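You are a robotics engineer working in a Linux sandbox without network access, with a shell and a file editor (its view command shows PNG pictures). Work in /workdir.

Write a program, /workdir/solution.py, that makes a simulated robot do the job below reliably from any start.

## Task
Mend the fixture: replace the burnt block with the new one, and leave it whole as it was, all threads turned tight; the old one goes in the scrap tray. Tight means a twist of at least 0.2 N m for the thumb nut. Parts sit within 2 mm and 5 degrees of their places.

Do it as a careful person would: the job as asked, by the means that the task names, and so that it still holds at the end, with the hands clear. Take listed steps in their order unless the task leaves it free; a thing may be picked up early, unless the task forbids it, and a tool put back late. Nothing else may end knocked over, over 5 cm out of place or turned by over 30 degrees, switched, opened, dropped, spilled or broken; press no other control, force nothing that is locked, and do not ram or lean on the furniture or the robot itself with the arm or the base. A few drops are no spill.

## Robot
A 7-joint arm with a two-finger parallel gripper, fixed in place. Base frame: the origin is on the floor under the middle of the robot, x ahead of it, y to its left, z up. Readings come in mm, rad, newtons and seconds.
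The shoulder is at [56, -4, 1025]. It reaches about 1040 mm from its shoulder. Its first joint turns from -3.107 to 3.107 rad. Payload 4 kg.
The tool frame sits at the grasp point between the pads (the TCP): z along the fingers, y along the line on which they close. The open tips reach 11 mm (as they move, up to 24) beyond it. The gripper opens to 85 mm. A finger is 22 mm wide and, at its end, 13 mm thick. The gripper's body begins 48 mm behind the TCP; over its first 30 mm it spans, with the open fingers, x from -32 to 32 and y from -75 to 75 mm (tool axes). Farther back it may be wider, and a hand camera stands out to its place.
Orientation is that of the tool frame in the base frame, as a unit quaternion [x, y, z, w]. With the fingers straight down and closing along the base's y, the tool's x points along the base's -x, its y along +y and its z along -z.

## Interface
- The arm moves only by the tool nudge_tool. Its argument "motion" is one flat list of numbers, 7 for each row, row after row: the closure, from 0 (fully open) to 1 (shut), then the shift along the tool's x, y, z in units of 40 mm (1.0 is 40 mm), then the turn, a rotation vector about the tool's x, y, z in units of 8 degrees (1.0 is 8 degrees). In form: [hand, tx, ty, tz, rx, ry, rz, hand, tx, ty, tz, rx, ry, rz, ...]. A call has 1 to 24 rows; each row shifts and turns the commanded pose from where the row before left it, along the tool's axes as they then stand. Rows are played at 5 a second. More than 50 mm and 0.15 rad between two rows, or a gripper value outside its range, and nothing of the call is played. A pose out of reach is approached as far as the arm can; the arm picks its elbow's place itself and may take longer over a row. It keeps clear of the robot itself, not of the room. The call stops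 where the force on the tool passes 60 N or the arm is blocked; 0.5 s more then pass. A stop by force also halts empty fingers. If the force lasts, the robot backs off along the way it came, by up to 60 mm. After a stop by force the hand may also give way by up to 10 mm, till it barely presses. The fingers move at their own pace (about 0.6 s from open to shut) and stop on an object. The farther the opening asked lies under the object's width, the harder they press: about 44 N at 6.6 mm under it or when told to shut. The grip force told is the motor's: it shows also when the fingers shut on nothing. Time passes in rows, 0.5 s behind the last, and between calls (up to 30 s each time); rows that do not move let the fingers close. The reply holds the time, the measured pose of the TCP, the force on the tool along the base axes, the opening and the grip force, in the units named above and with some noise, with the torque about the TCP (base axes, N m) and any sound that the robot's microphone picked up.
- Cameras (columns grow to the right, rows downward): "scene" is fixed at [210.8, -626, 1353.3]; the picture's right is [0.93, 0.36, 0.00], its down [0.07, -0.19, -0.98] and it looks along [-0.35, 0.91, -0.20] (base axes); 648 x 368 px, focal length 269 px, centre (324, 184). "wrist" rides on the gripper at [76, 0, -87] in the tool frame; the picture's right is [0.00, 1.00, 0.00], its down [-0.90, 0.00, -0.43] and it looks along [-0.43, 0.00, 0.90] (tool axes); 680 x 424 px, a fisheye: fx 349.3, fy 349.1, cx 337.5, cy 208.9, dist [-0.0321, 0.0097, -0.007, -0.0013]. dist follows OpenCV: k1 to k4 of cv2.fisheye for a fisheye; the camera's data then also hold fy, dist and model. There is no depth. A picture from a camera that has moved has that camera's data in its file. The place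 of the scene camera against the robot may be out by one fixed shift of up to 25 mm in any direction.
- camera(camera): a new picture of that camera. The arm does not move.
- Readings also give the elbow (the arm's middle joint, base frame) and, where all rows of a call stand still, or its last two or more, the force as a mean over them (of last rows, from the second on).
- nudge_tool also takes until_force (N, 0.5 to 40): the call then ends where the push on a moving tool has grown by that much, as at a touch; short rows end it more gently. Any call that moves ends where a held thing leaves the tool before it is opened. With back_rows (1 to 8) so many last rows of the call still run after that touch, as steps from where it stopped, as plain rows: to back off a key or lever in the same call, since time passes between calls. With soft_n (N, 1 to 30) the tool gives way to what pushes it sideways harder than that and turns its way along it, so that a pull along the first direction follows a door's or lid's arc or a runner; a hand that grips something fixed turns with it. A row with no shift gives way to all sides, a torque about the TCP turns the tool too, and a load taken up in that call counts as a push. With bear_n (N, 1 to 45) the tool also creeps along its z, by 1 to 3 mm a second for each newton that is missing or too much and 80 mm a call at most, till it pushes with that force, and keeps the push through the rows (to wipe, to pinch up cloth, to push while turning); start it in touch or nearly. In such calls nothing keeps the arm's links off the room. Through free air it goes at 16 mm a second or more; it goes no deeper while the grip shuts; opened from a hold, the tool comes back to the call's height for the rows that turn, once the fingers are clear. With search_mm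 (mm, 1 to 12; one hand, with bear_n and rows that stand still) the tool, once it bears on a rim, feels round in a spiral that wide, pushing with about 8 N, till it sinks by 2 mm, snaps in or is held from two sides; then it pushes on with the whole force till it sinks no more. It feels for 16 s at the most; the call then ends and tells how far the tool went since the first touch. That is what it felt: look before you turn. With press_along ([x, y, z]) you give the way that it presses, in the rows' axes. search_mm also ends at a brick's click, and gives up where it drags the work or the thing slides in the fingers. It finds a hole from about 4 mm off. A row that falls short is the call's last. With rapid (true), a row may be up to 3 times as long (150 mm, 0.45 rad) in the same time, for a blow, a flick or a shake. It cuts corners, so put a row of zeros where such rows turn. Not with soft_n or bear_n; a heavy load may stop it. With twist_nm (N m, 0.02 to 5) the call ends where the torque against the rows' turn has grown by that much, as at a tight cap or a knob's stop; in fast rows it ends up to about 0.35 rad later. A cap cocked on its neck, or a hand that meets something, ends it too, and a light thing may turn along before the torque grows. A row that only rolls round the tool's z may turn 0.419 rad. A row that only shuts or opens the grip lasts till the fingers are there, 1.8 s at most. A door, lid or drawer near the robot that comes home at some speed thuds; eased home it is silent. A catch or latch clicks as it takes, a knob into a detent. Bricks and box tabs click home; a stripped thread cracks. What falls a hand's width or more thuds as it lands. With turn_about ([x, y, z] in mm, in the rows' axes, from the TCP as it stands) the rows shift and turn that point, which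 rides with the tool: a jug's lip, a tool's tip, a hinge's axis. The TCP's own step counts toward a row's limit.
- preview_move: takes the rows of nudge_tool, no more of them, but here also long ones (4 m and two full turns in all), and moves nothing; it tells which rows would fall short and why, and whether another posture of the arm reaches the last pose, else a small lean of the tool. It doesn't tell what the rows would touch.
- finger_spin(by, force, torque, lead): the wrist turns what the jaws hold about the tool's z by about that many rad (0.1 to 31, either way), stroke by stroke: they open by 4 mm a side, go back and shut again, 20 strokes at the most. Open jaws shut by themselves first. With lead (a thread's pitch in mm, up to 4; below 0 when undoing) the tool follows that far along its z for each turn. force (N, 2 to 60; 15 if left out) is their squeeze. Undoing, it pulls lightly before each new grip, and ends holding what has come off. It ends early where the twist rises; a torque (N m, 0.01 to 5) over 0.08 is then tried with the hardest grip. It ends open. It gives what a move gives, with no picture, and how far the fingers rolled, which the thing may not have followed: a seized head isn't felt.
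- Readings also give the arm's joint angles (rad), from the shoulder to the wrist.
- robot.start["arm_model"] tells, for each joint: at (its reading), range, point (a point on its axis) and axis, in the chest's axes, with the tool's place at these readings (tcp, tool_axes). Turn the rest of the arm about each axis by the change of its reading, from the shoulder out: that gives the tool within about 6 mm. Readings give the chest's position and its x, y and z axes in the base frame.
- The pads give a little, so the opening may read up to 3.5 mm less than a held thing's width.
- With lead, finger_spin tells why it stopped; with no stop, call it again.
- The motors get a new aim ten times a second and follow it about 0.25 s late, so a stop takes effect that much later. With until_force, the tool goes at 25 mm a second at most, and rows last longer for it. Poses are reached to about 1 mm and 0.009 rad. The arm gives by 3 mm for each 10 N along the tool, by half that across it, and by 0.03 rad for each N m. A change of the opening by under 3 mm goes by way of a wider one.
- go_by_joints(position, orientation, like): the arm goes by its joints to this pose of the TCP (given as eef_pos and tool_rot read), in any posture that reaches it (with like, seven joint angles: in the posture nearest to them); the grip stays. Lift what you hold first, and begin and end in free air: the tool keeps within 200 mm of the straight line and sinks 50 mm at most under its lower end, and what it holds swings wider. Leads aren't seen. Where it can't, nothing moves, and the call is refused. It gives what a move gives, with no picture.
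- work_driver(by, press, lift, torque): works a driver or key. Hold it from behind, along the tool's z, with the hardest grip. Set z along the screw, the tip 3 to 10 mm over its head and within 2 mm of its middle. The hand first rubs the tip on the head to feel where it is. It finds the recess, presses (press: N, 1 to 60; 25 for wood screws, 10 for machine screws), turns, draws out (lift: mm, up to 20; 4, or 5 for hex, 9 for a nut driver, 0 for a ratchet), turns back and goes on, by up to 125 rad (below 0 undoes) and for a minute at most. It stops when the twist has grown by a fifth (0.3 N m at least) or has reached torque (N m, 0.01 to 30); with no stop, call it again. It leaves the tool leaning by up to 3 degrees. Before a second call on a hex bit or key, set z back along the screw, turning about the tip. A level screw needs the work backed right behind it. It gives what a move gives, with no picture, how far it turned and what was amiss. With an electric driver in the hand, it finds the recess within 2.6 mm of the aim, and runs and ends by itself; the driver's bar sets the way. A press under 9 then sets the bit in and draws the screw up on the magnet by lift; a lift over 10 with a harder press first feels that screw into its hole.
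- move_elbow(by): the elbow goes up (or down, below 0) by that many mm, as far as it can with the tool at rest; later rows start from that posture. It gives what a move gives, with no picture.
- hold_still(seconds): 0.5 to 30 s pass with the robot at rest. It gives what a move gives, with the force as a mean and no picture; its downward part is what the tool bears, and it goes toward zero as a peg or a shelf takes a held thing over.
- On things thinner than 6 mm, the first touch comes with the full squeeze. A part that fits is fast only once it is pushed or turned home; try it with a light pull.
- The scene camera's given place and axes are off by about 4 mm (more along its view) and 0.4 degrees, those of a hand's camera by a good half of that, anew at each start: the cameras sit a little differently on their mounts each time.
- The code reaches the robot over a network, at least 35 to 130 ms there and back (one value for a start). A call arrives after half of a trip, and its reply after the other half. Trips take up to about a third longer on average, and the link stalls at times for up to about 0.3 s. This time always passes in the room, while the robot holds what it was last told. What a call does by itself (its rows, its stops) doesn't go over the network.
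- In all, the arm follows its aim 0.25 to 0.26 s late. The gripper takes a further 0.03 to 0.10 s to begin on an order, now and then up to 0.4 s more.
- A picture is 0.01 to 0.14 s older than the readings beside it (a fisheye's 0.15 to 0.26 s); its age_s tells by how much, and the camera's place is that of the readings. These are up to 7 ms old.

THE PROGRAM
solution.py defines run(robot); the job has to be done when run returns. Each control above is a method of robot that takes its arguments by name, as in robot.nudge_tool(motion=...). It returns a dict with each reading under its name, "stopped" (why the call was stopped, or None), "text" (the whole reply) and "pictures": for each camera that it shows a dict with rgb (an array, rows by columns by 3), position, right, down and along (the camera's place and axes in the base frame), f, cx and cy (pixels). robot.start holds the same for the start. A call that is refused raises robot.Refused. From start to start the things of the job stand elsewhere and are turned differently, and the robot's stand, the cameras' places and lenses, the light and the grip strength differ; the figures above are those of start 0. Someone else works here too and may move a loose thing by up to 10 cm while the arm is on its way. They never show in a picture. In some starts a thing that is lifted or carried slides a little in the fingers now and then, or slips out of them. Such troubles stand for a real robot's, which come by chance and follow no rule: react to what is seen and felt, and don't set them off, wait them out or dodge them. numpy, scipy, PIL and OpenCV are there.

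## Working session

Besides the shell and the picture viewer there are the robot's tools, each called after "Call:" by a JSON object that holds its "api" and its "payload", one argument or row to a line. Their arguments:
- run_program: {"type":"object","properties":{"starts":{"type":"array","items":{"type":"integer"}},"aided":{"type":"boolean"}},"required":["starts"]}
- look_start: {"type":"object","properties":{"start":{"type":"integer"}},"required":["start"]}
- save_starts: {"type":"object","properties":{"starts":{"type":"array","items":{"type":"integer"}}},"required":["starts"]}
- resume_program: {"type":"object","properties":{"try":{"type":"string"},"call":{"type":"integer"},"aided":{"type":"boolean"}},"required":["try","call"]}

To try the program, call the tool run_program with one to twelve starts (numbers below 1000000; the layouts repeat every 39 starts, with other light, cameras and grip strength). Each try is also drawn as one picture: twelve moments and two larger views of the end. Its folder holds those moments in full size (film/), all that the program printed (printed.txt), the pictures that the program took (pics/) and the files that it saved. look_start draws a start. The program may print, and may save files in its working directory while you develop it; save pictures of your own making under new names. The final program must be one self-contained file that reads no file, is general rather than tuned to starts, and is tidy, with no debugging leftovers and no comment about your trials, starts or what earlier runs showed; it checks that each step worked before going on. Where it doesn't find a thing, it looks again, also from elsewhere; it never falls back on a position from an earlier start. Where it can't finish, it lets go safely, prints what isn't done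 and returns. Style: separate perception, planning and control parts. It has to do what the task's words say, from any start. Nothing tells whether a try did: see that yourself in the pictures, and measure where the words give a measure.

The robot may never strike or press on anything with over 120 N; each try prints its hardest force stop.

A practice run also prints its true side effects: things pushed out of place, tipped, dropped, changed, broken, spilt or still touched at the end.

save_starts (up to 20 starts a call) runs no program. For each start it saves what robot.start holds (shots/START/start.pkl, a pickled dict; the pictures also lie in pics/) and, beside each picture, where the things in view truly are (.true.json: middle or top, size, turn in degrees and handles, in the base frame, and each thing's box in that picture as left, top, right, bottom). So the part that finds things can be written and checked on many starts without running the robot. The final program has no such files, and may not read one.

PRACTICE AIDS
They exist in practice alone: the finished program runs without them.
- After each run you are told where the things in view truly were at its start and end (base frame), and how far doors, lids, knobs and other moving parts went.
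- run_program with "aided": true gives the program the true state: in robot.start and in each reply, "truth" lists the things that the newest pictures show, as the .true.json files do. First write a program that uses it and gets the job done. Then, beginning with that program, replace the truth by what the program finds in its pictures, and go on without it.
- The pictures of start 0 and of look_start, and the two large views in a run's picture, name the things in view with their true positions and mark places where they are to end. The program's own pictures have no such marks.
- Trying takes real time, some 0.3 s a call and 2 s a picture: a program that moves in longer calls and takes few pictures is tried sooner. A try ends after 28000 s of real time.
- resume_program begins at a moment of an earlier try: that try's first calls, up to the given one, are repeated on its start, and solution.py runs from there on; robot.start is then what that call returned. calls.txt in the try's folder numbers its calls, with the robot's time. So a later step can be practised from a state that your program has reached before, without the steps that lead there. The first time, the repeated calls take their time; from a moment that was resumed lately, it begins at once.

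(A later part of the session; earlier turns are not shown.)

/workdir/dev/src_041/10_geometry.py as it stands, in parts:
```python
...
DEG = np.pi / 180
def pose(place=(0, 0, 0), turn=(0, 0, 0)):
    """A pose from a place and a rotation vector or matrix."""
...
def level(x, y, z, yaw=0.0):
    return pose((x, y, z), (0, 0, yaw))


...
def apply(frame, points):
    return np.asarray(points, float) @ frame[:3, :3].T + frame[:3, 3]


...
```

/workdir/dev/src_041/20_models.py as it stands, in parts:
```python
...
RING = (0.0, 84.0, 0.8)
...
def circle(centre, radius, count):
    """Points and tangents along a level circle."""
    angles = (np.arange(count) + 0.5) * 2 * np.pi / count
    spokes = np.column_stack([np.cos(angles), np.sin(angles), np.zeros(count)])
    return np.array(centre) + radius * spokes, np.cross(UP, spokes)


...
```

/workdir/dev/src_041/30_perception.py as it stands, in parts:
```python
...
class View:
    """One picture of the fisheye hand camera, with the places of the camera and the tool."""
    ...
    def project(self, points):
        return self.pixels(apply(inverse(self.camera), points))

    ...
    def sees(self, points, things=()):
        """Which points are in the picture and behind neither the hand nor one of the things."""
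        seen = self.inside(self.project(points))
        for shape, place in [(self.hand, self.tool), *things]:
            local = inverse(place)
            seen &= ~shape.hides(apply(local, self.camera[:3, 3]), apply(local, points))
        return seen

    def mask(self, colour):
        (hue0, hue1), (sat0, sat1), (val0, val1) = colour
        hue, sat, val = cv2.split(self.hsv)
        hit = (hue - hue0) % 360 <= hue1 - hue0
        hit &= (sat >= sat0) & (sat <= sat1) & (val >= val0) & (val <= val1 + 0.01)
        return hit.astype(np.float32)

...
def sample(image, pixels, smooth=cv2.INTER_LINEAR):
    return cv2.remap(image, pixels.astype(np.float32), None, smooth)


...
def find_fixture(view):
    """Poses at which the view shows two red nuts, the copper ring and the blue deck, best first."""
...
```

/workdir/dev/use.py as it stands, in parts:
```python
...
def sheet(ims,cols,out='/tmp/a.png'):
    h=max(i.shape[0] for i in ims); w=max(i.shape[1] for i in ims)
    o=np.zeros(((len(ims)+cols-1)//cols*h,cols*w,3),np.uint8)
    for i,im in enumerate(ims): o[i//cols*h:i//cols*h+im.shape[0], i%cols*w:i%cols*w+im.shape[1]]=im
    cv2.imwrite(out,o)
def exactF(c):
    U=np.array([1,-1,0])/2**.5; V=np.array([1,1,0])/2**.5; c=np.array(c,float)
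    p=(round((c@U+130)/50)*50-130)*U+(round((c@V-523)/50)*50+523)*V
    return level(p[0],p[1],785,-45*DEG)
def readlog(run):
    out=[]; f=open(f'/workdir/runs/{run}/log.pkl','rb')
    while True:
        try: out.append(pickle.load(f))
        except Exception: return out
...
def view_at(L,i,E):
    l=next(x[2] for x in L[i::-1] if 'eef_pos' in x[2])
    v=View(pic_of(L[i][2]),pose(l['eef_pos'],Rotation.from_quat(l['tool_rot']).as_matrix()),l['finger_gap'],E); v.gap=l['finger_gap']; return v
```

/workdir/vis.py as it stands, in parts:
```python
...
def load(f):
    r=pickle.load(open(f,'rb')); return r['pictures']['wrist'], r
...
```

Call:
{"api": "run_program", "payload": {
  "starts": [0,16,20,2101,2114,2058,2003,2144,2115,2045,2102,2148],
  "aided": true
}}

```text
start 0: the program ran to its end; ended at 877 s after 506 calls; force stops 0; side effects: none; picture: runs/043_start0/film.png
truly, at the start (base frame, mm): new block middle [397.0, 328.0, 763.0], turned 139.0 degrees; clamp plate middle [278.0, 462.0, 795.0], turned -45.0 degrees; thumb nut middle [245.0, 494.0, 807.0], turned -45.0 degrees; thumb nut middle [310.0, 429.0, 807.0], turned -45.0 degrees; burnt block middle [278.0, 462.0, 798.0], turned -45.0 degrees; scrap tray top [557.0, 301.0, 754.0], turned -43.0 degrees; scrap tray middle [557.0, 301.0, 765.0], turned -43.0 degrees
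truly, at the end (base frame, mm): new block middle [278.0, 461.0, 798.0], turned 135.0 degrees; clamp plate middle [277.0, 462.0, 795.0], turned -45.0 degrees; thumb nut middle [245.0, 494.0, 807.0], turned 37.0 degrees; thumb nut middle [310.0, 429.0, 807.0], turned -180.0 degrees; burnt block middle [559.0, 300.0, 767.0], turned -78.0 degrees; scrap tray top [557.0, 301.0, 754.0], turned -43.0 degrees; scrap tray middle [557.0, 301.0, 765.0], turned -43.0 degrees
The fixture is mended.

start 16: the program ran to its end; ended at 806 s after 456 calls; force stops 0; side effects: none; picture: runs/043_start16/film.png
truly, at the start (base frame, mm): new block middle [373.0, 497.0, 763.0], turned 13.0 degrees; clamp plate middle [207.0, 532.0, 795.0], turned -45.0 degrees; thumb nut middle [175.0, 565.0, 807.0], turned -45.0 degrees; thumb nut middle [240.0, 500.0, 807.0], turned -45.0 degrees; burnt block middle [207.0, 532.0, 798.0], turned -45.0 degrees; scrap tray top [481.0, 400.0, 754.0], turned -42.0 degrees; scrap tray middle [481.0, 400.0, 765.0], turned -42.0 degrees
truly, at the end (base frame, mm): new block middle [207.0, 532.0, 798.0], turned -45.0 degrees; clamp plate middle [207.0, 532.0, 795.0], turned -45.0 degrees; thumb nut middle [175.0, 565.0, 807.0], turned 42.0 degrees; thumb nut middle [240.0, 500.0, 807.0], turned 170.0 degrees; burnt block middle [482.0, 400.0, 767.0], turned -76.0 degrees; scrap tray top [481.0, 400.0, 754.0], turned -42.0 degrees; scrap tray middle [481.0, 400.0, 765.0], turned -42.0 degrees; leaflet middle [-19.0, 888.0, 883.0], turned -38.0 degrees
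The fixture is mended.

start 20: the program ran to its end; ended at 142 s after 103 calls; force stops 0; side effects: none; picture: runs/043_start20/film.png
truly, at the start (base frame, mm): new block middle [387.0, 590.0, 763.0], turned 138.0 degrees; clamp plate middle [243.0, 639.0, 795.0], turned -45.0 degrees; thumb nut middle [210.0, 671.0, 807.0], turned -45.0 degrees; thumb nut middle [275.0, 606.0, 807.0], turned -45.0 degrees; burnt block middle [243.0, 639.0, 798.0], turned -45.0 degrees; scrap tray top [498.0, 495.0, 754.0], turned 44.0 degrees
truly, at the end (base frame, mm): new block middle [387.0, 590.0, 763.0], turned 138.0 degrees; clamp plate middle [243.0, 639.0, 795.0], turned -45.0 degrees; scrap tray top [498.0, 495.0, 754.0], turned 44.0 degrees
Stopped: the fixture was not found. Not done: find the fixture, the new block and the tray; take off the left thumb nut; take off the right thumb nut; take off the clamp plate; put the burnt block in the scrap tray; put the new block on its pins; put the clamp plate back; screw on the left thumb nut; screw on the right thumb nut; tighten the left thumb nut; tighten the right thumb nut; confirm that all parts are in their places.

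start 2101: the program ran to its end; ended at 846 s after 498 calls; force stops 0; side effects: none; picture: runs/043_start2101/film.png
truly, at the start (base frame, mm): new block middle [397.0, 510.0, 763.0], turned 107.0 degrees; clamp plate middle [278.0, 603.0, 795.0], turned -45.0 degrees; thumb nut middle [245.0, 636.0, 807.0], turned -45.0 degrees; thumb nut middle [310.0, 571.0, 807.0], turned -45.0 degrees; burnt block middle [278.0, 603.0, 798.0], turned -45.0 degrees; scrap tray top [543.0, 419.0, 754.0], turned -57.0 degrees
truly, at the end (base frame, mm): new block middle [278.0, 603.0, 798.0], turned 135.0 degrees; clamp plate middle [278.0, 603.0, 795.0], turned -45.0 degrees; thumb nut middle [245.0, 636.0, 807.0], turned 37.0 degrees; thumb nut middle [310.0, 571.0, 807.0], turned 165.0 degrees; burnt block middle [541.0, 420.0, 767.0], turned -74.0 degrees; scrap tray middle [543.0, 419.0, 765.0], turned -57.0 degrees; leaflet middle [77.0, 931.0, 883.0], turned -33.0 degrees
The fixture is mended.

start 2114: the program ran to its end; ended at 873 s after 456 calls; force stops 0; side effects: none; picture: runs/043_start2114/film.png
truly, at the start (base frame, mm): new block middle [478.0, 590.0, 763.0], turned -61.0 degrees; clamp plate middle [278.0, 603.0, 795.0], turned -45.0 degrees; thumb nut middle [245.0, 636.0, 807.0], turned -45.0 degrees; thumb nut middle [310.0, 571.0, 807.0], turned -45.0 degrees; burnt block middle [278.0, 603.0, 798.0], turned -45.0 degrees; scrap tray top [568.0, 430.0, 754.0], turned -27.0 degrees; scrap tray middle [568.0, 430.0, 765.0], turned -27.0 degrees
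truly, at the end (base frame, mm): new block middle [278.0, 603.0, 798.0], turned -45.0 degrees; clamp plate middle [278.0, 602.0, 795.0], turned -45.0 degrees; thumb nut middle [245.0, 636.0, 807.0], turned -168.0 degrees; thumb nut middle [310.0, 571.0, 807.0], turned 174.0 degrees; burnt block middle [566.0, 431.0, 767.0], turned -75.0 degrees; scrap tray top [568.0, 430.0, 754.0], turned -27.0 degrees; scrap tray middle [568.0, 430.0, 765.0], turned -27.0 degrees
The fixture is mended.

start 2058: the program ran to its end; ended at 839 s after 473 calls; force stops 0; side effects: none; picture: runs/043_start2058/film.png
truly, at the start (base frame, mm): new block middle [318.0, 508.0, 763.0], turned -122.0 degrees; clamp plate middle [207.0, 603.0, 795.0], turned -45.0 degrees; thumb nut middle [175.0, 636.0, 807.0], turned -45.0 degrees; thumb nut middle [240.0, 571.0, 807.0], turned -45.0 degrees; burnt block middle [207.0, 603.0, 798.0], turned -45.0 degrees; scrap tray top [507.0, 434.0, 754.0], turned -41.0 degrees; scrap tray middle [507.0, 434.0, 765.0], turned -41.0 degrees
truly, at the end (base frame, mm): new block middle [207.0, 603.0, 798.0], turned -45.0 degrees; clamp plate middle [207.0, 603.0, 795.0], turned -45.0 degrees; thumb nut middle [175.0, 636.0, 807.0], turned -172.0 degrees; thumb nut middle [240.0, 571.0, 807.0], turned 175.0 degrees; burnt block middle [503.0, 434.0, 767.0], turned -77.0 degrees; scrap tray top [507.0, 434.0, 754.0], turned -41.0 degrees; scrap tray middle [507.0, 434.0, 765.0], turned -41.0 degrees
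The fixture is mended.

start 2003: the program ran to its end; ended at 853 s after 506 calls; force stops 0; side effects: none; picture: runs/043_start2003/film.png
truly, at the start (base frame, mm): new block middle [367.0, 337.0, 763.0], turned -48.0 degrees; clamp plate middle [278.0, 462.0, 795.0], turned -45.0 degrees; thumb nut middle [245.0, 494.0, 807.0], turned -45.0 degrees; thumb nut middle [310.0, 429.0, 807.0], turned -45.0 degrees; burnt block middle [278.0, 462.0, 798.0], turned -45.0 degrees; scrap tray top [503.0, 427.0, 754.0], turned -48.0 degrees; scrap tray middle [503.0, 427.0, 765.0], turned -48.0 degrees
truly, at the end (base frame, mm): new block middle [278.0, 462.0, 798.0], turned -45.0 degrees; clamp plate middle [277.0, 462.0, 795.0], turned -45.0 degrees; thumb nut middle [245.0, 494.0, 807.0], turned 41.0 degrees; thumb nut middle [310.0, 429.0, 807.0], turned -175.0 degrees; burnt block middle [504.0, 427.0, 767.0], turned -66.0 degrees; scrap tray top [503.0, 427.0, 754.0], turned -48.0 degrees; scrap tray middle [503.0, 427.0, 765.0], turned -48.0 degrees; leaflet middle [60.0, 818.0, 883.0], turned -34.0 degrees
The fixture is mended.

start 2144: the program ran to its end; ended at 907 s after 554 calls; force stops 0; side effects: none; picture: runs/043_start2144/film.png
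truly, at the start (base frame, mm): new block middle [422.0, 548.0, 763.0], turned 140.0 degrees; clamp plate middle [207.0, 603.0, 795.0], turned -45.0 degrees; thumb nut middle [175.0, 636.0, 807.0], turned -45.0 degrees; thumb nut middle [240.0, 571.0, 807.0], turned -45.0 degrees; burnt block middle [207.0, 603.0, 798.0], turned -45.0 degrees; scrap tray top [507.0, 452.0, 754.0], turned -35.0 degrees
truly, at the end (base frame, mm): new block middle [207.0, 603.0, 798.0], turned 135.0 degrees; clamp plate middle [207.0, 603.0, 795.0], turned -45.0 degrees; thumb nut middle [175.0, 636.0, 807.0], turned 24.0 degrees; thumb nut middle [240.0, 571.0, 807.0], turned 178.0 degrees; burnt block middle [509.0, 451.0, 767.0], turned -76.0 degrees; scrap tray top [507.0, 452.0, 754.0], turned -35.0 degrees; scrap tray middle [507.0, 452.0, 765.0], turned -35.0 degrees; leaflet middle [-5.0, 940.0, 883.0], turned -32.0 degrees
The fixture is mended.

start 2115: the program ran to its end; ended at 754 s after 466 calls; force stops 0; side effects: none; picture: runs/043_start2115/film.png
truly, at the start (base frame, mm): new block middle [382.0, 349.0, 763.0], turned -154.0 degrees; clamp plate middle [278.0, 462.0, 795.0], turned -45.0 degrees; thumb nut middle [245.0, 494.0, 807.0], turned -45.0 degrees; thumb nut middle [310.0, 429.0, 807.0], turned -45.0 degrees; burnt block middle [278.0, 462.0, 798.0], turned -45.0 degrees; scrap tray top [514.0, 322.0, 754.0], turned -34.0 degrees; scrap tray middle [514.0, 322.0, 765.0], turned -34.0 degrees
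truly, at the end (base frame, mm): new block middle [278.0, 462.0, 798.0], turned 135.0 degrees; clamp plate middle [278.0, 462.0, 795.0], turned -45.0 degrees; thumb nut middle [245.0, 494.0, 807.0], turned -141.0 degrees; thumb nut middle [310.0, 429.0, 807.0], turned 175.0 degrees; burnt block middle [516.0, 322.0, 767.0], turned -74.0 degrees; scrap tray top [514.0, 322.0, 754.0], turned -34.0 degrees; scrap tray middle [514.0, 322.0, 765.0], turned -34.0 degrees; leaflet middle [85.0, 775.0, 883.0], turned -32.0 degrees
The fixture is mended.

start 2045: the program ran to its end; ended at 831 s after 499 calls; force stops 0; side effects: none; picture: runs/043_start2045/film.png
truly, at the start (base frame, mm): new block middle [209.0, 429.0, 763.0], turned 167.0 degrees; clamp plate middle [136.0, 532.0, 795.0], turned -45.0 degrees; thumb nut middle [104.0, 565.0, 807.0], turned -45.0 degrees; thumb nut middle [169.0, 500.0, 807.0], turned -45.0 degrees; burnt block middle [136.0, 532.0, 798.0], turned -45.0 degrees; scrap tray top [444.0, 380.0, 754.0], turned -48.0 degrees
truly, at the end (base frame, mm): new block middle [136.0, 533.0, 798.0], turned 135.0 degrees; clamp plate middle [136.0, 532.0, 795.0], turned -45.0 degrees; thumb nut middle [104.0, 565.0, 807.0], turned -166.0 degrees; thumb nut middle [169.0, 500.0, 807.0], turned 172.0 degrees; burnt block middle [444.0, 379.0, 767.0], turned -81.0 degrees; scrap tray top [445.0, 380.0, 754.0], turned -48.0 degrees; scrap tray middle [445.0, 380.0, 765.0], turned -48.0 degrees
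The fixture is mended.

start 2102: the program ran to its end; ended at 828 s after 458 calls; force stops 0; side effects: none; picture: runs/043_start2102/film.png
truly, at the start (base frame, mm): new block middle [439.0, 417.0, 763.0], turned -139.0 degrees; clamp plate middle [278.0, 462.0, 795.0], turned -45.0 degrees; thumb nut middle [245.0, 494.0, 807.0], turned -45.0 degrees; thumb nut middle [310.0, 429.0, 807.0], turned -45.0 degrees; burnt block middle [278.0, 462.0, 798.0], turned -45.0 degrees; scrap tray top [559.0, 300.0, 754.0], turned -16.0 degrees; scrap tray middle [559.0, 300.0, 765.0], turned -16.0 degrees
truly, at the end (base frame, mm): new block middle [278.0, 462.0, 798.0], turned -45.0 degrees; clamp plate middle [278.0, 461.0, 795.0], turned -45.0 degrees; thumb nut middle [245.0, 494.0, 807.0], turned 25.0 degrees; thumb nut middle [310.0, 429.0, 807.0], turned -160.0 degrees; burnt block middle [561.0, 301.0, 767.0], turned -79.0 degrees; scrap tray top [559.0, 300.0, 754.0], turned -16.0 degrees; scrap tray middle [559.0, 300.0, 765.0], turned -16.0 degrees; leaflet middle [70.0, 788.0, 883.0], turned -32.0 degrees
The fixture is mended.

start 2148: the program ran to its end; ended at 751 s after 461 calls; force stops 0; side effects: none; picture: runs/043_start2148/film.png
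truly, at the start (base frame, mm): new block middle [500.0, 404.0, 763.0], turned -20.0 degrees; clamp plate middle [313.0, 497.0, 795.0], turned -45.0 degrees; thumb nut middle [281.0, 530.0, 807.0], turned -45.0 degrees; thumb nut middle [346.0, 465.0, 807.0], turned -45.0 degrees; burnt block middle [313.0, 497.0, 798.0], turned -45.0 degrees; scrap tray top [633.0, 339.0, 754.0], turned -33.0 degrees
truly, at the end (base frame, mm): new block middle [313.0, 497.0, 798.0], turned -45.0 degrees; clamp plate middle [313.0, 497.0, 795.0], turned -45.0 degrees; thumb nut middle [281.0, 530.0, 807.0], turned 35.0 degrees; thumb nut middle [346.0, 465.0, 807.0], turned -176.0 degrees; burnt block middle [633.0, 341.0, 767.0], turned -77.0 degrees; scrap tray top [633.0, 339.0, 754.0], turned -33.0 degrees; scrap tray middle [633.0, 339.0, 765.0], turned -33.0 degrees
The fixture is mended.
```

```bash
cd /workdir; for d in runs/043_*; do echo "== $d"; grep -E "MISHAP|NO ROOM|STOPPED|out of reach" $d/notes.txt | grep -v "it sank" | cut -c1-110;  grep -E "^\[[0-9]+\] (lowered \(-?3[0-9]\.[0-9],(8|9)[0-9])" $d/notes.txt | cut -c1-100 | sed 's/yaw.*//' | tr '\n' ' '; sed -n '/STEP tighten the left/,/STEP confirm/p' $d/notes.txt | grep turn | awk '{print $3,$4,$(NF-1)}' | tr '\n' ';'; echo; done; cat > /tmp/q.py <<'EOF'
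exec(open('/workdir/dev/use.py').read())
L=readlog('043_start20'); ims=[]
F=exactF([243,639])
for i,(n,k,r) in enumerate(L):
    if n=='camera' and len(ims)<6:
        v=view_at(L,i,np.eye(4)); ims.append(v.rgb[...,::-1].astype(np.uint8))
        def med(P):
            h=sample(v.hsv,v.project(P)[None],cv2.INTER_NEAREST)[0]; return np.median(h,0)
        print(i,'deck',med(apply(F,circle(RING,34,24)[0])),'ring',med(apply(F,circle(RING,15,16)[0])),'nut',med(apply(F,np.vstack([circle((x,0,30),8,12)[0] for x in (-46,46)]))),len(find_fixture(v)))
sheet(ims,3)
EOF
python3 /tmp/q.py
```

```text
== runs/043_start0
[87] lowered (-36.1,90.5,0.3  [139] lowered (35.5,91.3,1.3  -49 False 0.61];-29 False 0.39];-1 True -0.31];-49 False 0.49];-30 False 0.32];-2 True -0.3];
== runs/043_start16
[74] lowered (-35.7,89.9,0.3  [128] lowered (35.9,89.7,0.7  -49 False 0.45];-30 False 0.09];-1 True -0.22];-49 False 0.38];-30 False 0.19];-5 True -0.32];
== runs/043_start20

== runs/043_start2003
[92] lowered (-36.3,89.5,-0.1  [156] lowered (36.4,89.8,0.7  -49 False 0.18];-29 False 0.18];-16 True -0.2];-49 False 0.13];-29 False 0.14];-10 True -0.11];
== runs/043_start2045
[84] lowered (-36.8,91.9,0.3  [144] lowered (33.8,91.8,0.2  -49 False 0.39];-29 False 0.43];0 True -0.14];-49 False 0.5];-29 False 0.26];-12 True -0.18];
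== runs/043_start2058
[178] MISHAP the part left the fingers t: 341.5 | eef_pos: [207.9, 602.7, 851.9] | tool_rot: [0.384, 0.924, -0
[80] lowered (-33.7,90.4,1.0  [133] lowered (35.9,89.9,1.4  -49 False 0.13];-30 False 0.36];-1 True -0.19];-50 False 0.29];-29 False 0.22];-2 True -0.29];
== runs/043_start2101
[83] lowered (-36.5,89.8,1.7  [143] lowered (35.8,89.2,0.9  -49 False 0.38];-29 False 0.48];-1 True -0.16];-50 False 0.29];-30 False 0.09];-5 True -0.19];
== runs/043_start2102
[81] lowered (-35.8,90.3,0.6  [131] lowered (36.1,90.2,0.7  -50 False 0.23];-29 False 0.39];-20 False 0.11];-50 False 0.21];-30 False 0.39];-3 True -0.06];-49 False 0.55];-29 False 0.59];-19 False 0.16];-50 False 0.15];-29 False 0.42];0 True -0.01];
== runs/043_start2114
[84] lowered (-37.0,87.8,0.9  [142] lowered (34.9,91.9,0.3  -49 False 0.42];-29 False 0.37];-1 True -0.32];-50 False 0.11];-29 False 0.4];-1 True -0.1];
== runs/043_start2115
[95] lowered (-34.7,89.3,0.4  [153] lowered (35.4,90.2,0.3  -49 False 0.51];-29 False 0.37];-1 True -0.28];-49 False 0.58];-29 False 0.35];-1 True -0.12];
== runs/043_start2144
[383] MISHAP the fingers met something beside the right thumb nut t: 617.6 | eef_pos: [230.6, 647.7, 817.4] | 
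[419] MISHAP the right thumb nut had to be laid out first t: 672.4 | eef_pos: [295.0, 640.5, 859.0] | tool_rot
[80] lowered (-36.9,90.6,-0.4  [138] lowered (36.2,91.7,0.4  -49 False 0.44];-30 False 0.28];-12 True -0.09];-49 False 0.24];-30 False 0.36];-3 True -0.01];
== runs/043_start2148
[77] lowered (-36.0,90.5,0.7  [127] lowered (36.7,90.0,0.1  -49 False 0.44];-30 False 0.16];-1 True -0.2];-49 False 0.37];-30 False 0.19];-10 True 0.01];Traceback (most recent call last):
  File "/tmp/q.py", line 3, in <module>
    F=exactF([243,639])
  File "<string>", line 24, in exactF
ValueError: matmul: Input operand 1 has a mismatch in its core dimension 0, with gufunc signature (n?,k),(k,m?)->(n?,m?) (size 3 is different from 2)
```

View /tmp/a.png

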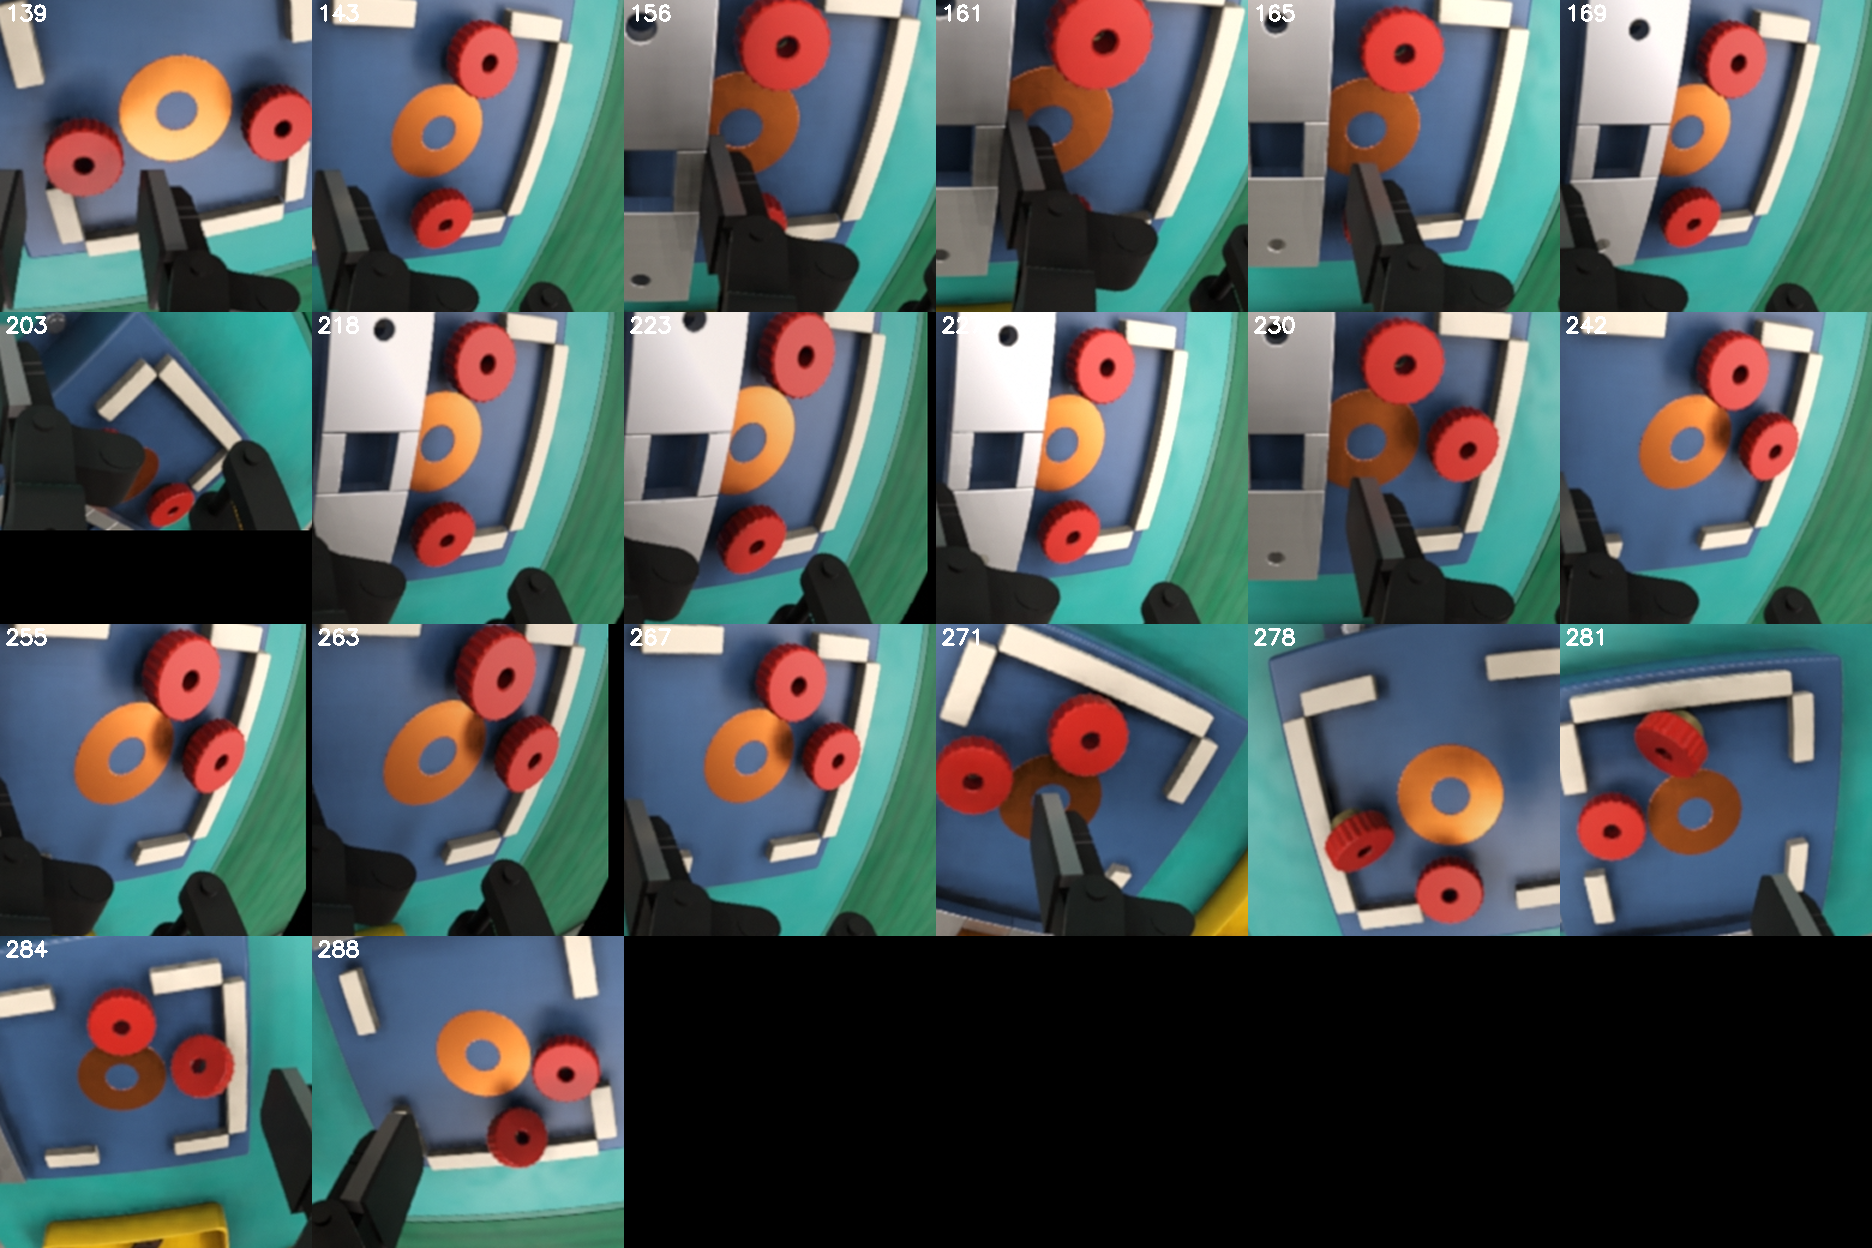

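```bash
cd /workdir && sed -i 's/exactF(\[243,639\])/exactF([243,639,0])/' /tmp/q.py && python3 /tmp/q.py; grep -B6 -A12 "MISHAP the fingers met" runs/043_start2144/notes.txt | cut -c1-170
```

```text
2 deck [239.31   0.12   0.48] ring [24.18  0.66  0.96] nut [0. 0. 0.] 0
6 deck [228.65   0.13   0.58] ring [25.07  0.58  0.93] nut [5.64 0.69 0.82] 0
9 deck [235.84   0.1    0.6 ] ring [38.53  0.57  1.  ] nut [5.21 0.74 0.94] 0
13 deck [197.37   0.53   0.  ] ring [238.57   0.65   0.  ] nut [0. 0. 0.] 0
18 deck [247.68   0.08   0.52] ring [33.91  0.52  1.  ] nut [5.74 0.69 0.84] 0
24 deck [0. 0. 0.] ring [0. 0. 0.] nut [0. 0. 0.] 0
[343] STEP screw on the right thumb nut 559.80
[348] spot right thumb nut [(0.05, '(37.5,95.1,0.0 yaw -90.2 tilt 0.0 ends -0)')]
[363] examined right thumb nut (35.8,91.3,0.0 yaw -90.2 tilt 0.0 ends -0) (30.2,97.9,20.1 yaw 172.0 tilt 105.5 ends 71) 0.00
[363] examined right thumb nut (-15.9,48.2,-0.0 yaw 45.3 tilt 0.0 ends -0) (-15.9,47.9,0.1 yaw -107.4 tilt 1.8 ends 2) 0.83
[376] examined right thumb nut (-15.9,47.9,0.1 yaw -107.4 tilt 1.8 ends 2) (-15.3,47.9,0.2 yaw 112.0 tilt 1.5 ends -1) 0.85
[382] spot right thumb nut as expected 0.89 (-15.2,48.0,0.3 yaw -88.0 tilt 1.5 ends 1)
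[383] MISHAP the fingers met something beside the right thumb nut t: 617.6 | eef_pos: [230.6, 647.7, 817.4] | tool_rot: [1.0, 0.006, -0.003, 0.004] | wrist_force: [0.3, -
[399] examined right thumb nut (-15.3,47.9,0.2 yaw -88.0 tilt 1.5 ends 1) (-15.3,47.8,0.2 yaw -165.5 tilt 1.8 ends -1) 0.81
[399] pinches -8.0 -8.0 -7.9 -8.0 -7.9 -7.8 -7.9 -7.8 -7.9 -8.0
[399] pinch (-15.7,47.9,34.4 yaw 93.9 tilt 179.6 ends 0) 34.95 -7.97
[412] pinched (-15.7,47.6,34.7 yaw 93.8 tilt 179.7 ends -0) 26.80 44.30 [0.9, 0.0, 0.1]
[412] lay out (35.9,89.5,34.7 yaw 89.3 tilt 180.0 ends 0) (36.2,89.8,0.2 yaw -90.0 tilt 1.6 ends 1)
[417] laid (36.4,89.8,0.2 yaw -89.8 tilt 1.3 ends 1) [-0.8, 0.4, 0.9]
[419] MISHAP the right thumb nut had to be laid out first t: 672.4 | eef_pos: [295.0, 640.5, 859.0] | tool_rot: [0.927, 0.375, 0.004, -0.002] | wrist_force: [-0.4, -0.4, 
[436] examined right thumb nut (36.4,89.8,0.2 yaw -89.8 tilt 1.3 ends 1) (35.7,89.8,0.0 yaw -95.0 tilt 1.9 ends 0) 0.84
[444] spot right thumb nut as expected 0.86 (35.8,89.7,0.2 yaw -85.0 tilt 1.9 ends 1)
[447] pick right thumb nut (35.6,90.2,27.2 yaw 85.2 tilt 179.9 ends 0) 26.70 42.40
[452] grip right thumb nut [-0.48 -0.63 26.23] [-0.11 -0.63 -0.96] [-0.02 -0.05 -0.  ]
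[457] hover (46.2,0.1,29.2 yaw -79.9 tilt 0.3 ends 0) [0.8, -0.6, 0.4]
```

View /tmp/a.png

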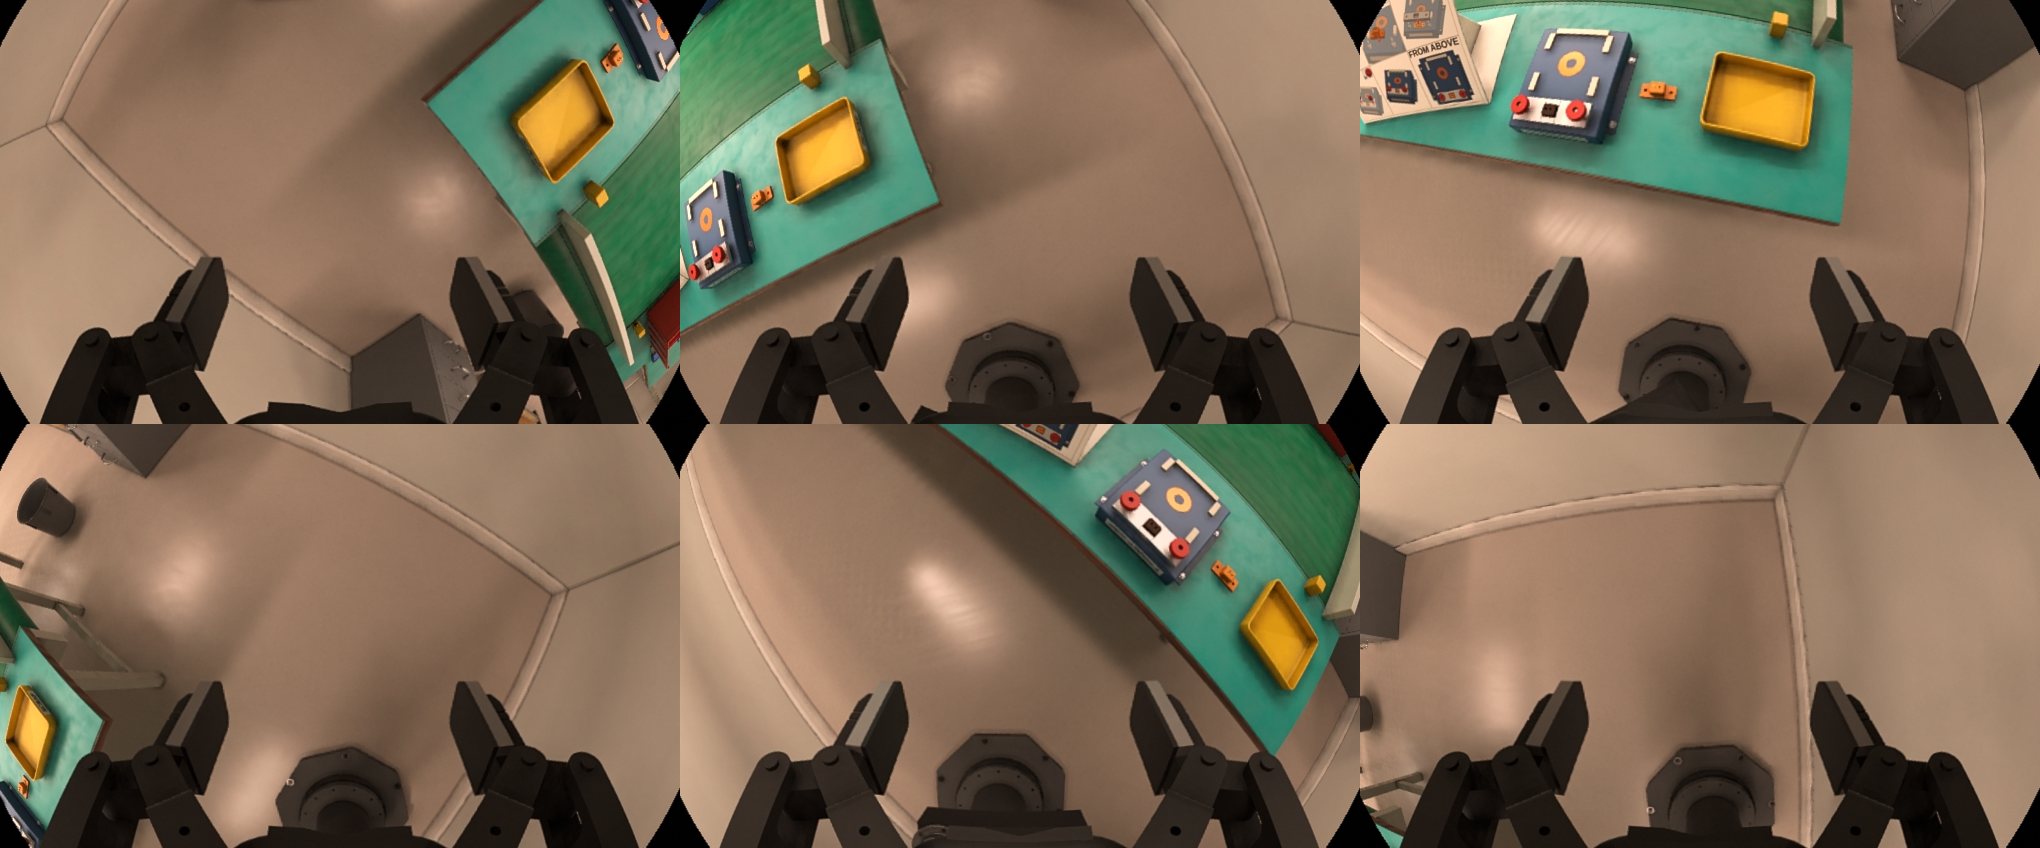

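```bash
cd /workdir && cat > dev/wb.py <<'EOF'
exec(open('/workdir/dev/use.py').read())
import os
def grey_world(rgb):
    px=rgb[::4,::4].reshape(-1,3).astype(float); px=px[(px.max(1)>30)&(px.max(1)<245)]
    ch=np.log(px+1); ch-=ch.mean(1,keepdims=True); c=np.zeros(3)
    for lim in (0.35,0.25,0.2):
        c=np.median(ch[np.linalg.norm(ch-c,axis=1)<lim],0)
    return np.exp(c.max()-c)
def fingers(rgb):
    px=np.vstack([rgb[345:400,80:200].reshape(-1,3),rgb[345:400,480:600].reshape(-1,3)]).astype(float); px=px[px.max(1)<np.percentile(px.max(1),50)]
    c=px.mean(0); return c.max()/c
out={}
for s in sorted(int(d) for d in os.listdir('/workdir/shots') if d.isdigit()):
    S=pickle.load(open(f'/workdir/shots/{s}/start.pkl','rb'))
    T=json.load(open(f'/workdir/shots/{s}/pics/000_wrist.true.json'))['things']
    p=S['pictures']['wrist']; rgb=p['rgb']
    v0=View(p,pose(S['eef_pos'],Rotation.from_quat(S['tool_rot']).as_matrix()),S['finger_gap'],np.eye(4)); teal=v0.mask(((140,200),(.35,1),(.2,1)))>0
    for name,g in (('none',np.ones(3)),('grey',grey_world(rgb)),('fingers',fingers(rgb))):
        v=View({**p,'rgb':np.minimum(rgb*g,255)},v0.tool,S['finger_gap'],np.eye(4)); d=dict(s=s,g=g)
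        def med(points):
            ok=v.sees(points)
            if ok.mean()<0.9: return None
            h=sample(v.hsv,v.project(points[ok])[None],cv2.INTER_NEAREST)[0]; h[:,0]=(h[:,0]+60)%360-60
            return np.median(h,0)
        for t in T:
            if t['name']=='clamp plate':
                F=level(*t['centre'][:2],785,-45*DEG)
                d['deck']=med(apply(F,circle(RING,34,24)[0])); d['ring']=med(apply(F,circle(RING,15,16)[0]))
                d['plate']=med(apply(F,np.array([(x,y,13.8) for x in (-22,-18,18,22) for y in (-6,0,6)])))
                d['nut']=med(apply(F,np.vstack([circle((x,0,30),8,12)[0] for x in (-46,46)])))
            if t['name']=='new block': d['nb']=med(apply(level(*t['centre'][:2],750,t['yaw']*DEG),np.array([(x,y,19) for x in (-8,0,8) for y in (-4,0,4)])))
            if t['name']=='scrap tray': d['tray']=med(apply(level(*t['top'][:2],750,t['yaw']*DEG),np.array([(x,y,4) for x in range(-40,41,10) for y in range(-40,41,10)])))
        d['teal']=np.median(v.hsv[teal],0)
        out.setdefault(name,[]).append(d)
pickle.dump(out,open('/tmp/wb.pkl','wb'))
for key in ('deck','plate','ring','nut','nb','tray','teal'):
    for name,rows in out.items():
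        A=np.array([r[key] for r in rows if r.get(key) is not None])
        print(key.ljust(6),name.ljust(8),len(A),'hue',np.percentile(A[:,0],[0,5,50,95,100]).round(0),'sd %.1f'%A[:,0].std(),'sat',np.percentile(A[:,1],[0,5,50,95,100]),'val',np.percentile(A[:,2],[0,50,100]))
G=np.array([r['g'] for r in out['grey']]); print(np.percentile(np.log(G[:,2]/G[:,0]),[0,5,25,50,75,95,100]),np.percentile(np.log(G[:,1]/np.sqrt(G[:,0]*G[:,2])),[0,5,50,95,100]))
o=np.argsort(np.log(G[:,2]/G[:,0])); print([(out['grey'][i]['s'],round(float(np.log(G[i,2]/G[i,0])),2)) for i in list(o[:6])+list(o[-10:])])
EOF
python3 dev/wb.py
```

```text
Traceback (most recent call last):
  File "/workdir/dev/wb.py", line 32, in <module>
    if t['name']=='scrap tray': d['tray']=med(apply(level(*t['top'][:2],750,t['yaw']*DEG),np.array([(x,y,4) for x in range(-40,41,10) for y in range(-40,41,10)])))
                                                           ~^^^^^^^
KeyError: 'top'
```

```bash
cd /workdir && sed -i "s/if t\['name'\]=='scrap tray': d/if t['name']=='scrap tray' and 'top' in t: d/" dev/wb.py && python3 dev/wb.py
```

```text
deck   none     99 hue [210. 212. 216. 219. 221.] sd 2.2 sat [0.22 0.25 0.33 0.45 0.5 ] val [0.39 0.67 0.86]
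deck   grey     99 hue [215. 215. 217. 219. 219.] sd 1.1 sat [0.32 0.35 0.4  0.47 0.53] val [0.44 0.73 1.  ]
deck   fingers  99 hue [216. 217. 219. 223. 224.] sd 1.7 sat [0.25 0.32 0.38 0.46 0.56] val [0.41 0.72 1.  ]
plate  none     110 hue [-31.  -8.  87. 234. 271.] sd 90.6 sat [0.   0.   0.02 0.12 0.23] val [0.5  0.96 1.  ]
plate  grey     110 hue [-21. 136. 193. 230. 263.] sd 40.2 sat [0.   0.   0.05 0.12 0.24] val [0.5 1.  1. ]
plate  fingers  110 hue [-60. -58. 208. 276. 300.] sd 104.3 sat [0.   0.   0.04 0.11 0.34] val [0.51 1.   1.  ]
ring   none     116 hue [22. 27. 37. 57. 60.] sd 8.6 sat [0.1  0.18 0.46 0.7  0.74] val [0.56 0.97 1.  ]
ring   grey     116 hue [ 22.  27.  39.  61. 197.] sd 23.3 sat [0.   0.1  0.4  0.67 0.69] val [0.56 0.98 1.  ]
ring   fingers  116 hue [ 20.  25.  36.  59. 196.] sd 22.1 sat [0.   0.12 0.42 0.68 0.71] val [0.56 0.99 1.  ]
nut    none     90 hue [-4. -1.  2.  4.  5.] sd 1.6 sat [0.45 0.51 0.62 0.7  0.79] val [0.45 0.78 0.98]
nut    grey     90 hue [-6. -3. -1.  1.  2.] sd 1.5 sat [0.39 0.49 0.59 0.67 0.74] val [0.45 0.78 0.98]
nut    fingers  90 hue [-7. -4. -1.  1.  2.] sd 1.6 sat [0.4  0.5  0.6  0.68 0.72] val [0.45 0.8  1.  ]
nb     none     137 hue [25. 28. 31. 34. 38.] sd 2.0 sat [0.39 0.55 0.7  0.82 0.86] val [0.44 0.8  0.99]
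nb     grey     137 hue [28. 30. 31. 35. 41.] sd 2.0 sat [0.34 0.5  0.66 0.81 0.83] val [0.44 0.8  0.99]
nb     fingers  137 hue [26. 27. 30. 34. 40.] sd 2.3 sat [0.35 0.52 0.67 0.81 0.85] val [0.44 0.83 1.  ]
tray   none     111 hue [38. 43. 46. 50. 51.] sd 2.1 sat [0.61 0.63 0.77 0.87 0.9 ] val [0.62 0.84 1.  ]
tray   grey     111 hue [45. 46. 48. 51. 60.] sd 1.8 sat [0.51 0.6  0.74 0.86 0.88] val [0.63 0.84 1.  ]
tray   fingers  111 hue [42. 43. 45. 50. 59.] sd 2.5 sat [0.51 0.62 0.75 0.87 0.88] val [0.67 0.86 1.  ]
teal   none     199 hue [156. 168. 175. 182. 186.] sd 4.3 sat [0.45 0.52 0.58 0.65 0.68] val [0.3  0.54 0.78]
teal   grey     199 hue [177. 179. 181. 183. 184.] sd 1.1 sat [0.53 0.56 0.6  0.66 0.69] val [0.32 0.57 0.9 ]
teal   fingers  199 hue [172. 177. 181. 185. 192.] sd 2.5 sat [0.49 0.54 0.58 0.65 0.67] val [0.3  0.56 0.9 ]
[-0.12 -0.03  0.06  0.11  0.16  0.22  0.45] [-0.05 -0.04 -0.01  0.01  0.03]
[(2084, -0.12), (31, -0.08), (2144, -0.07), (2123, -0.06), (2141, -0.04), (2105, -0.04), (2038, 0.23), (2041, 0.23), (2002, 0.23), (2031, 0.24), (4, 0.24), (2067, 0.25), (15, 0.31), (2020, 0.31), (2044, 0.31), (20, 0.45)]
```

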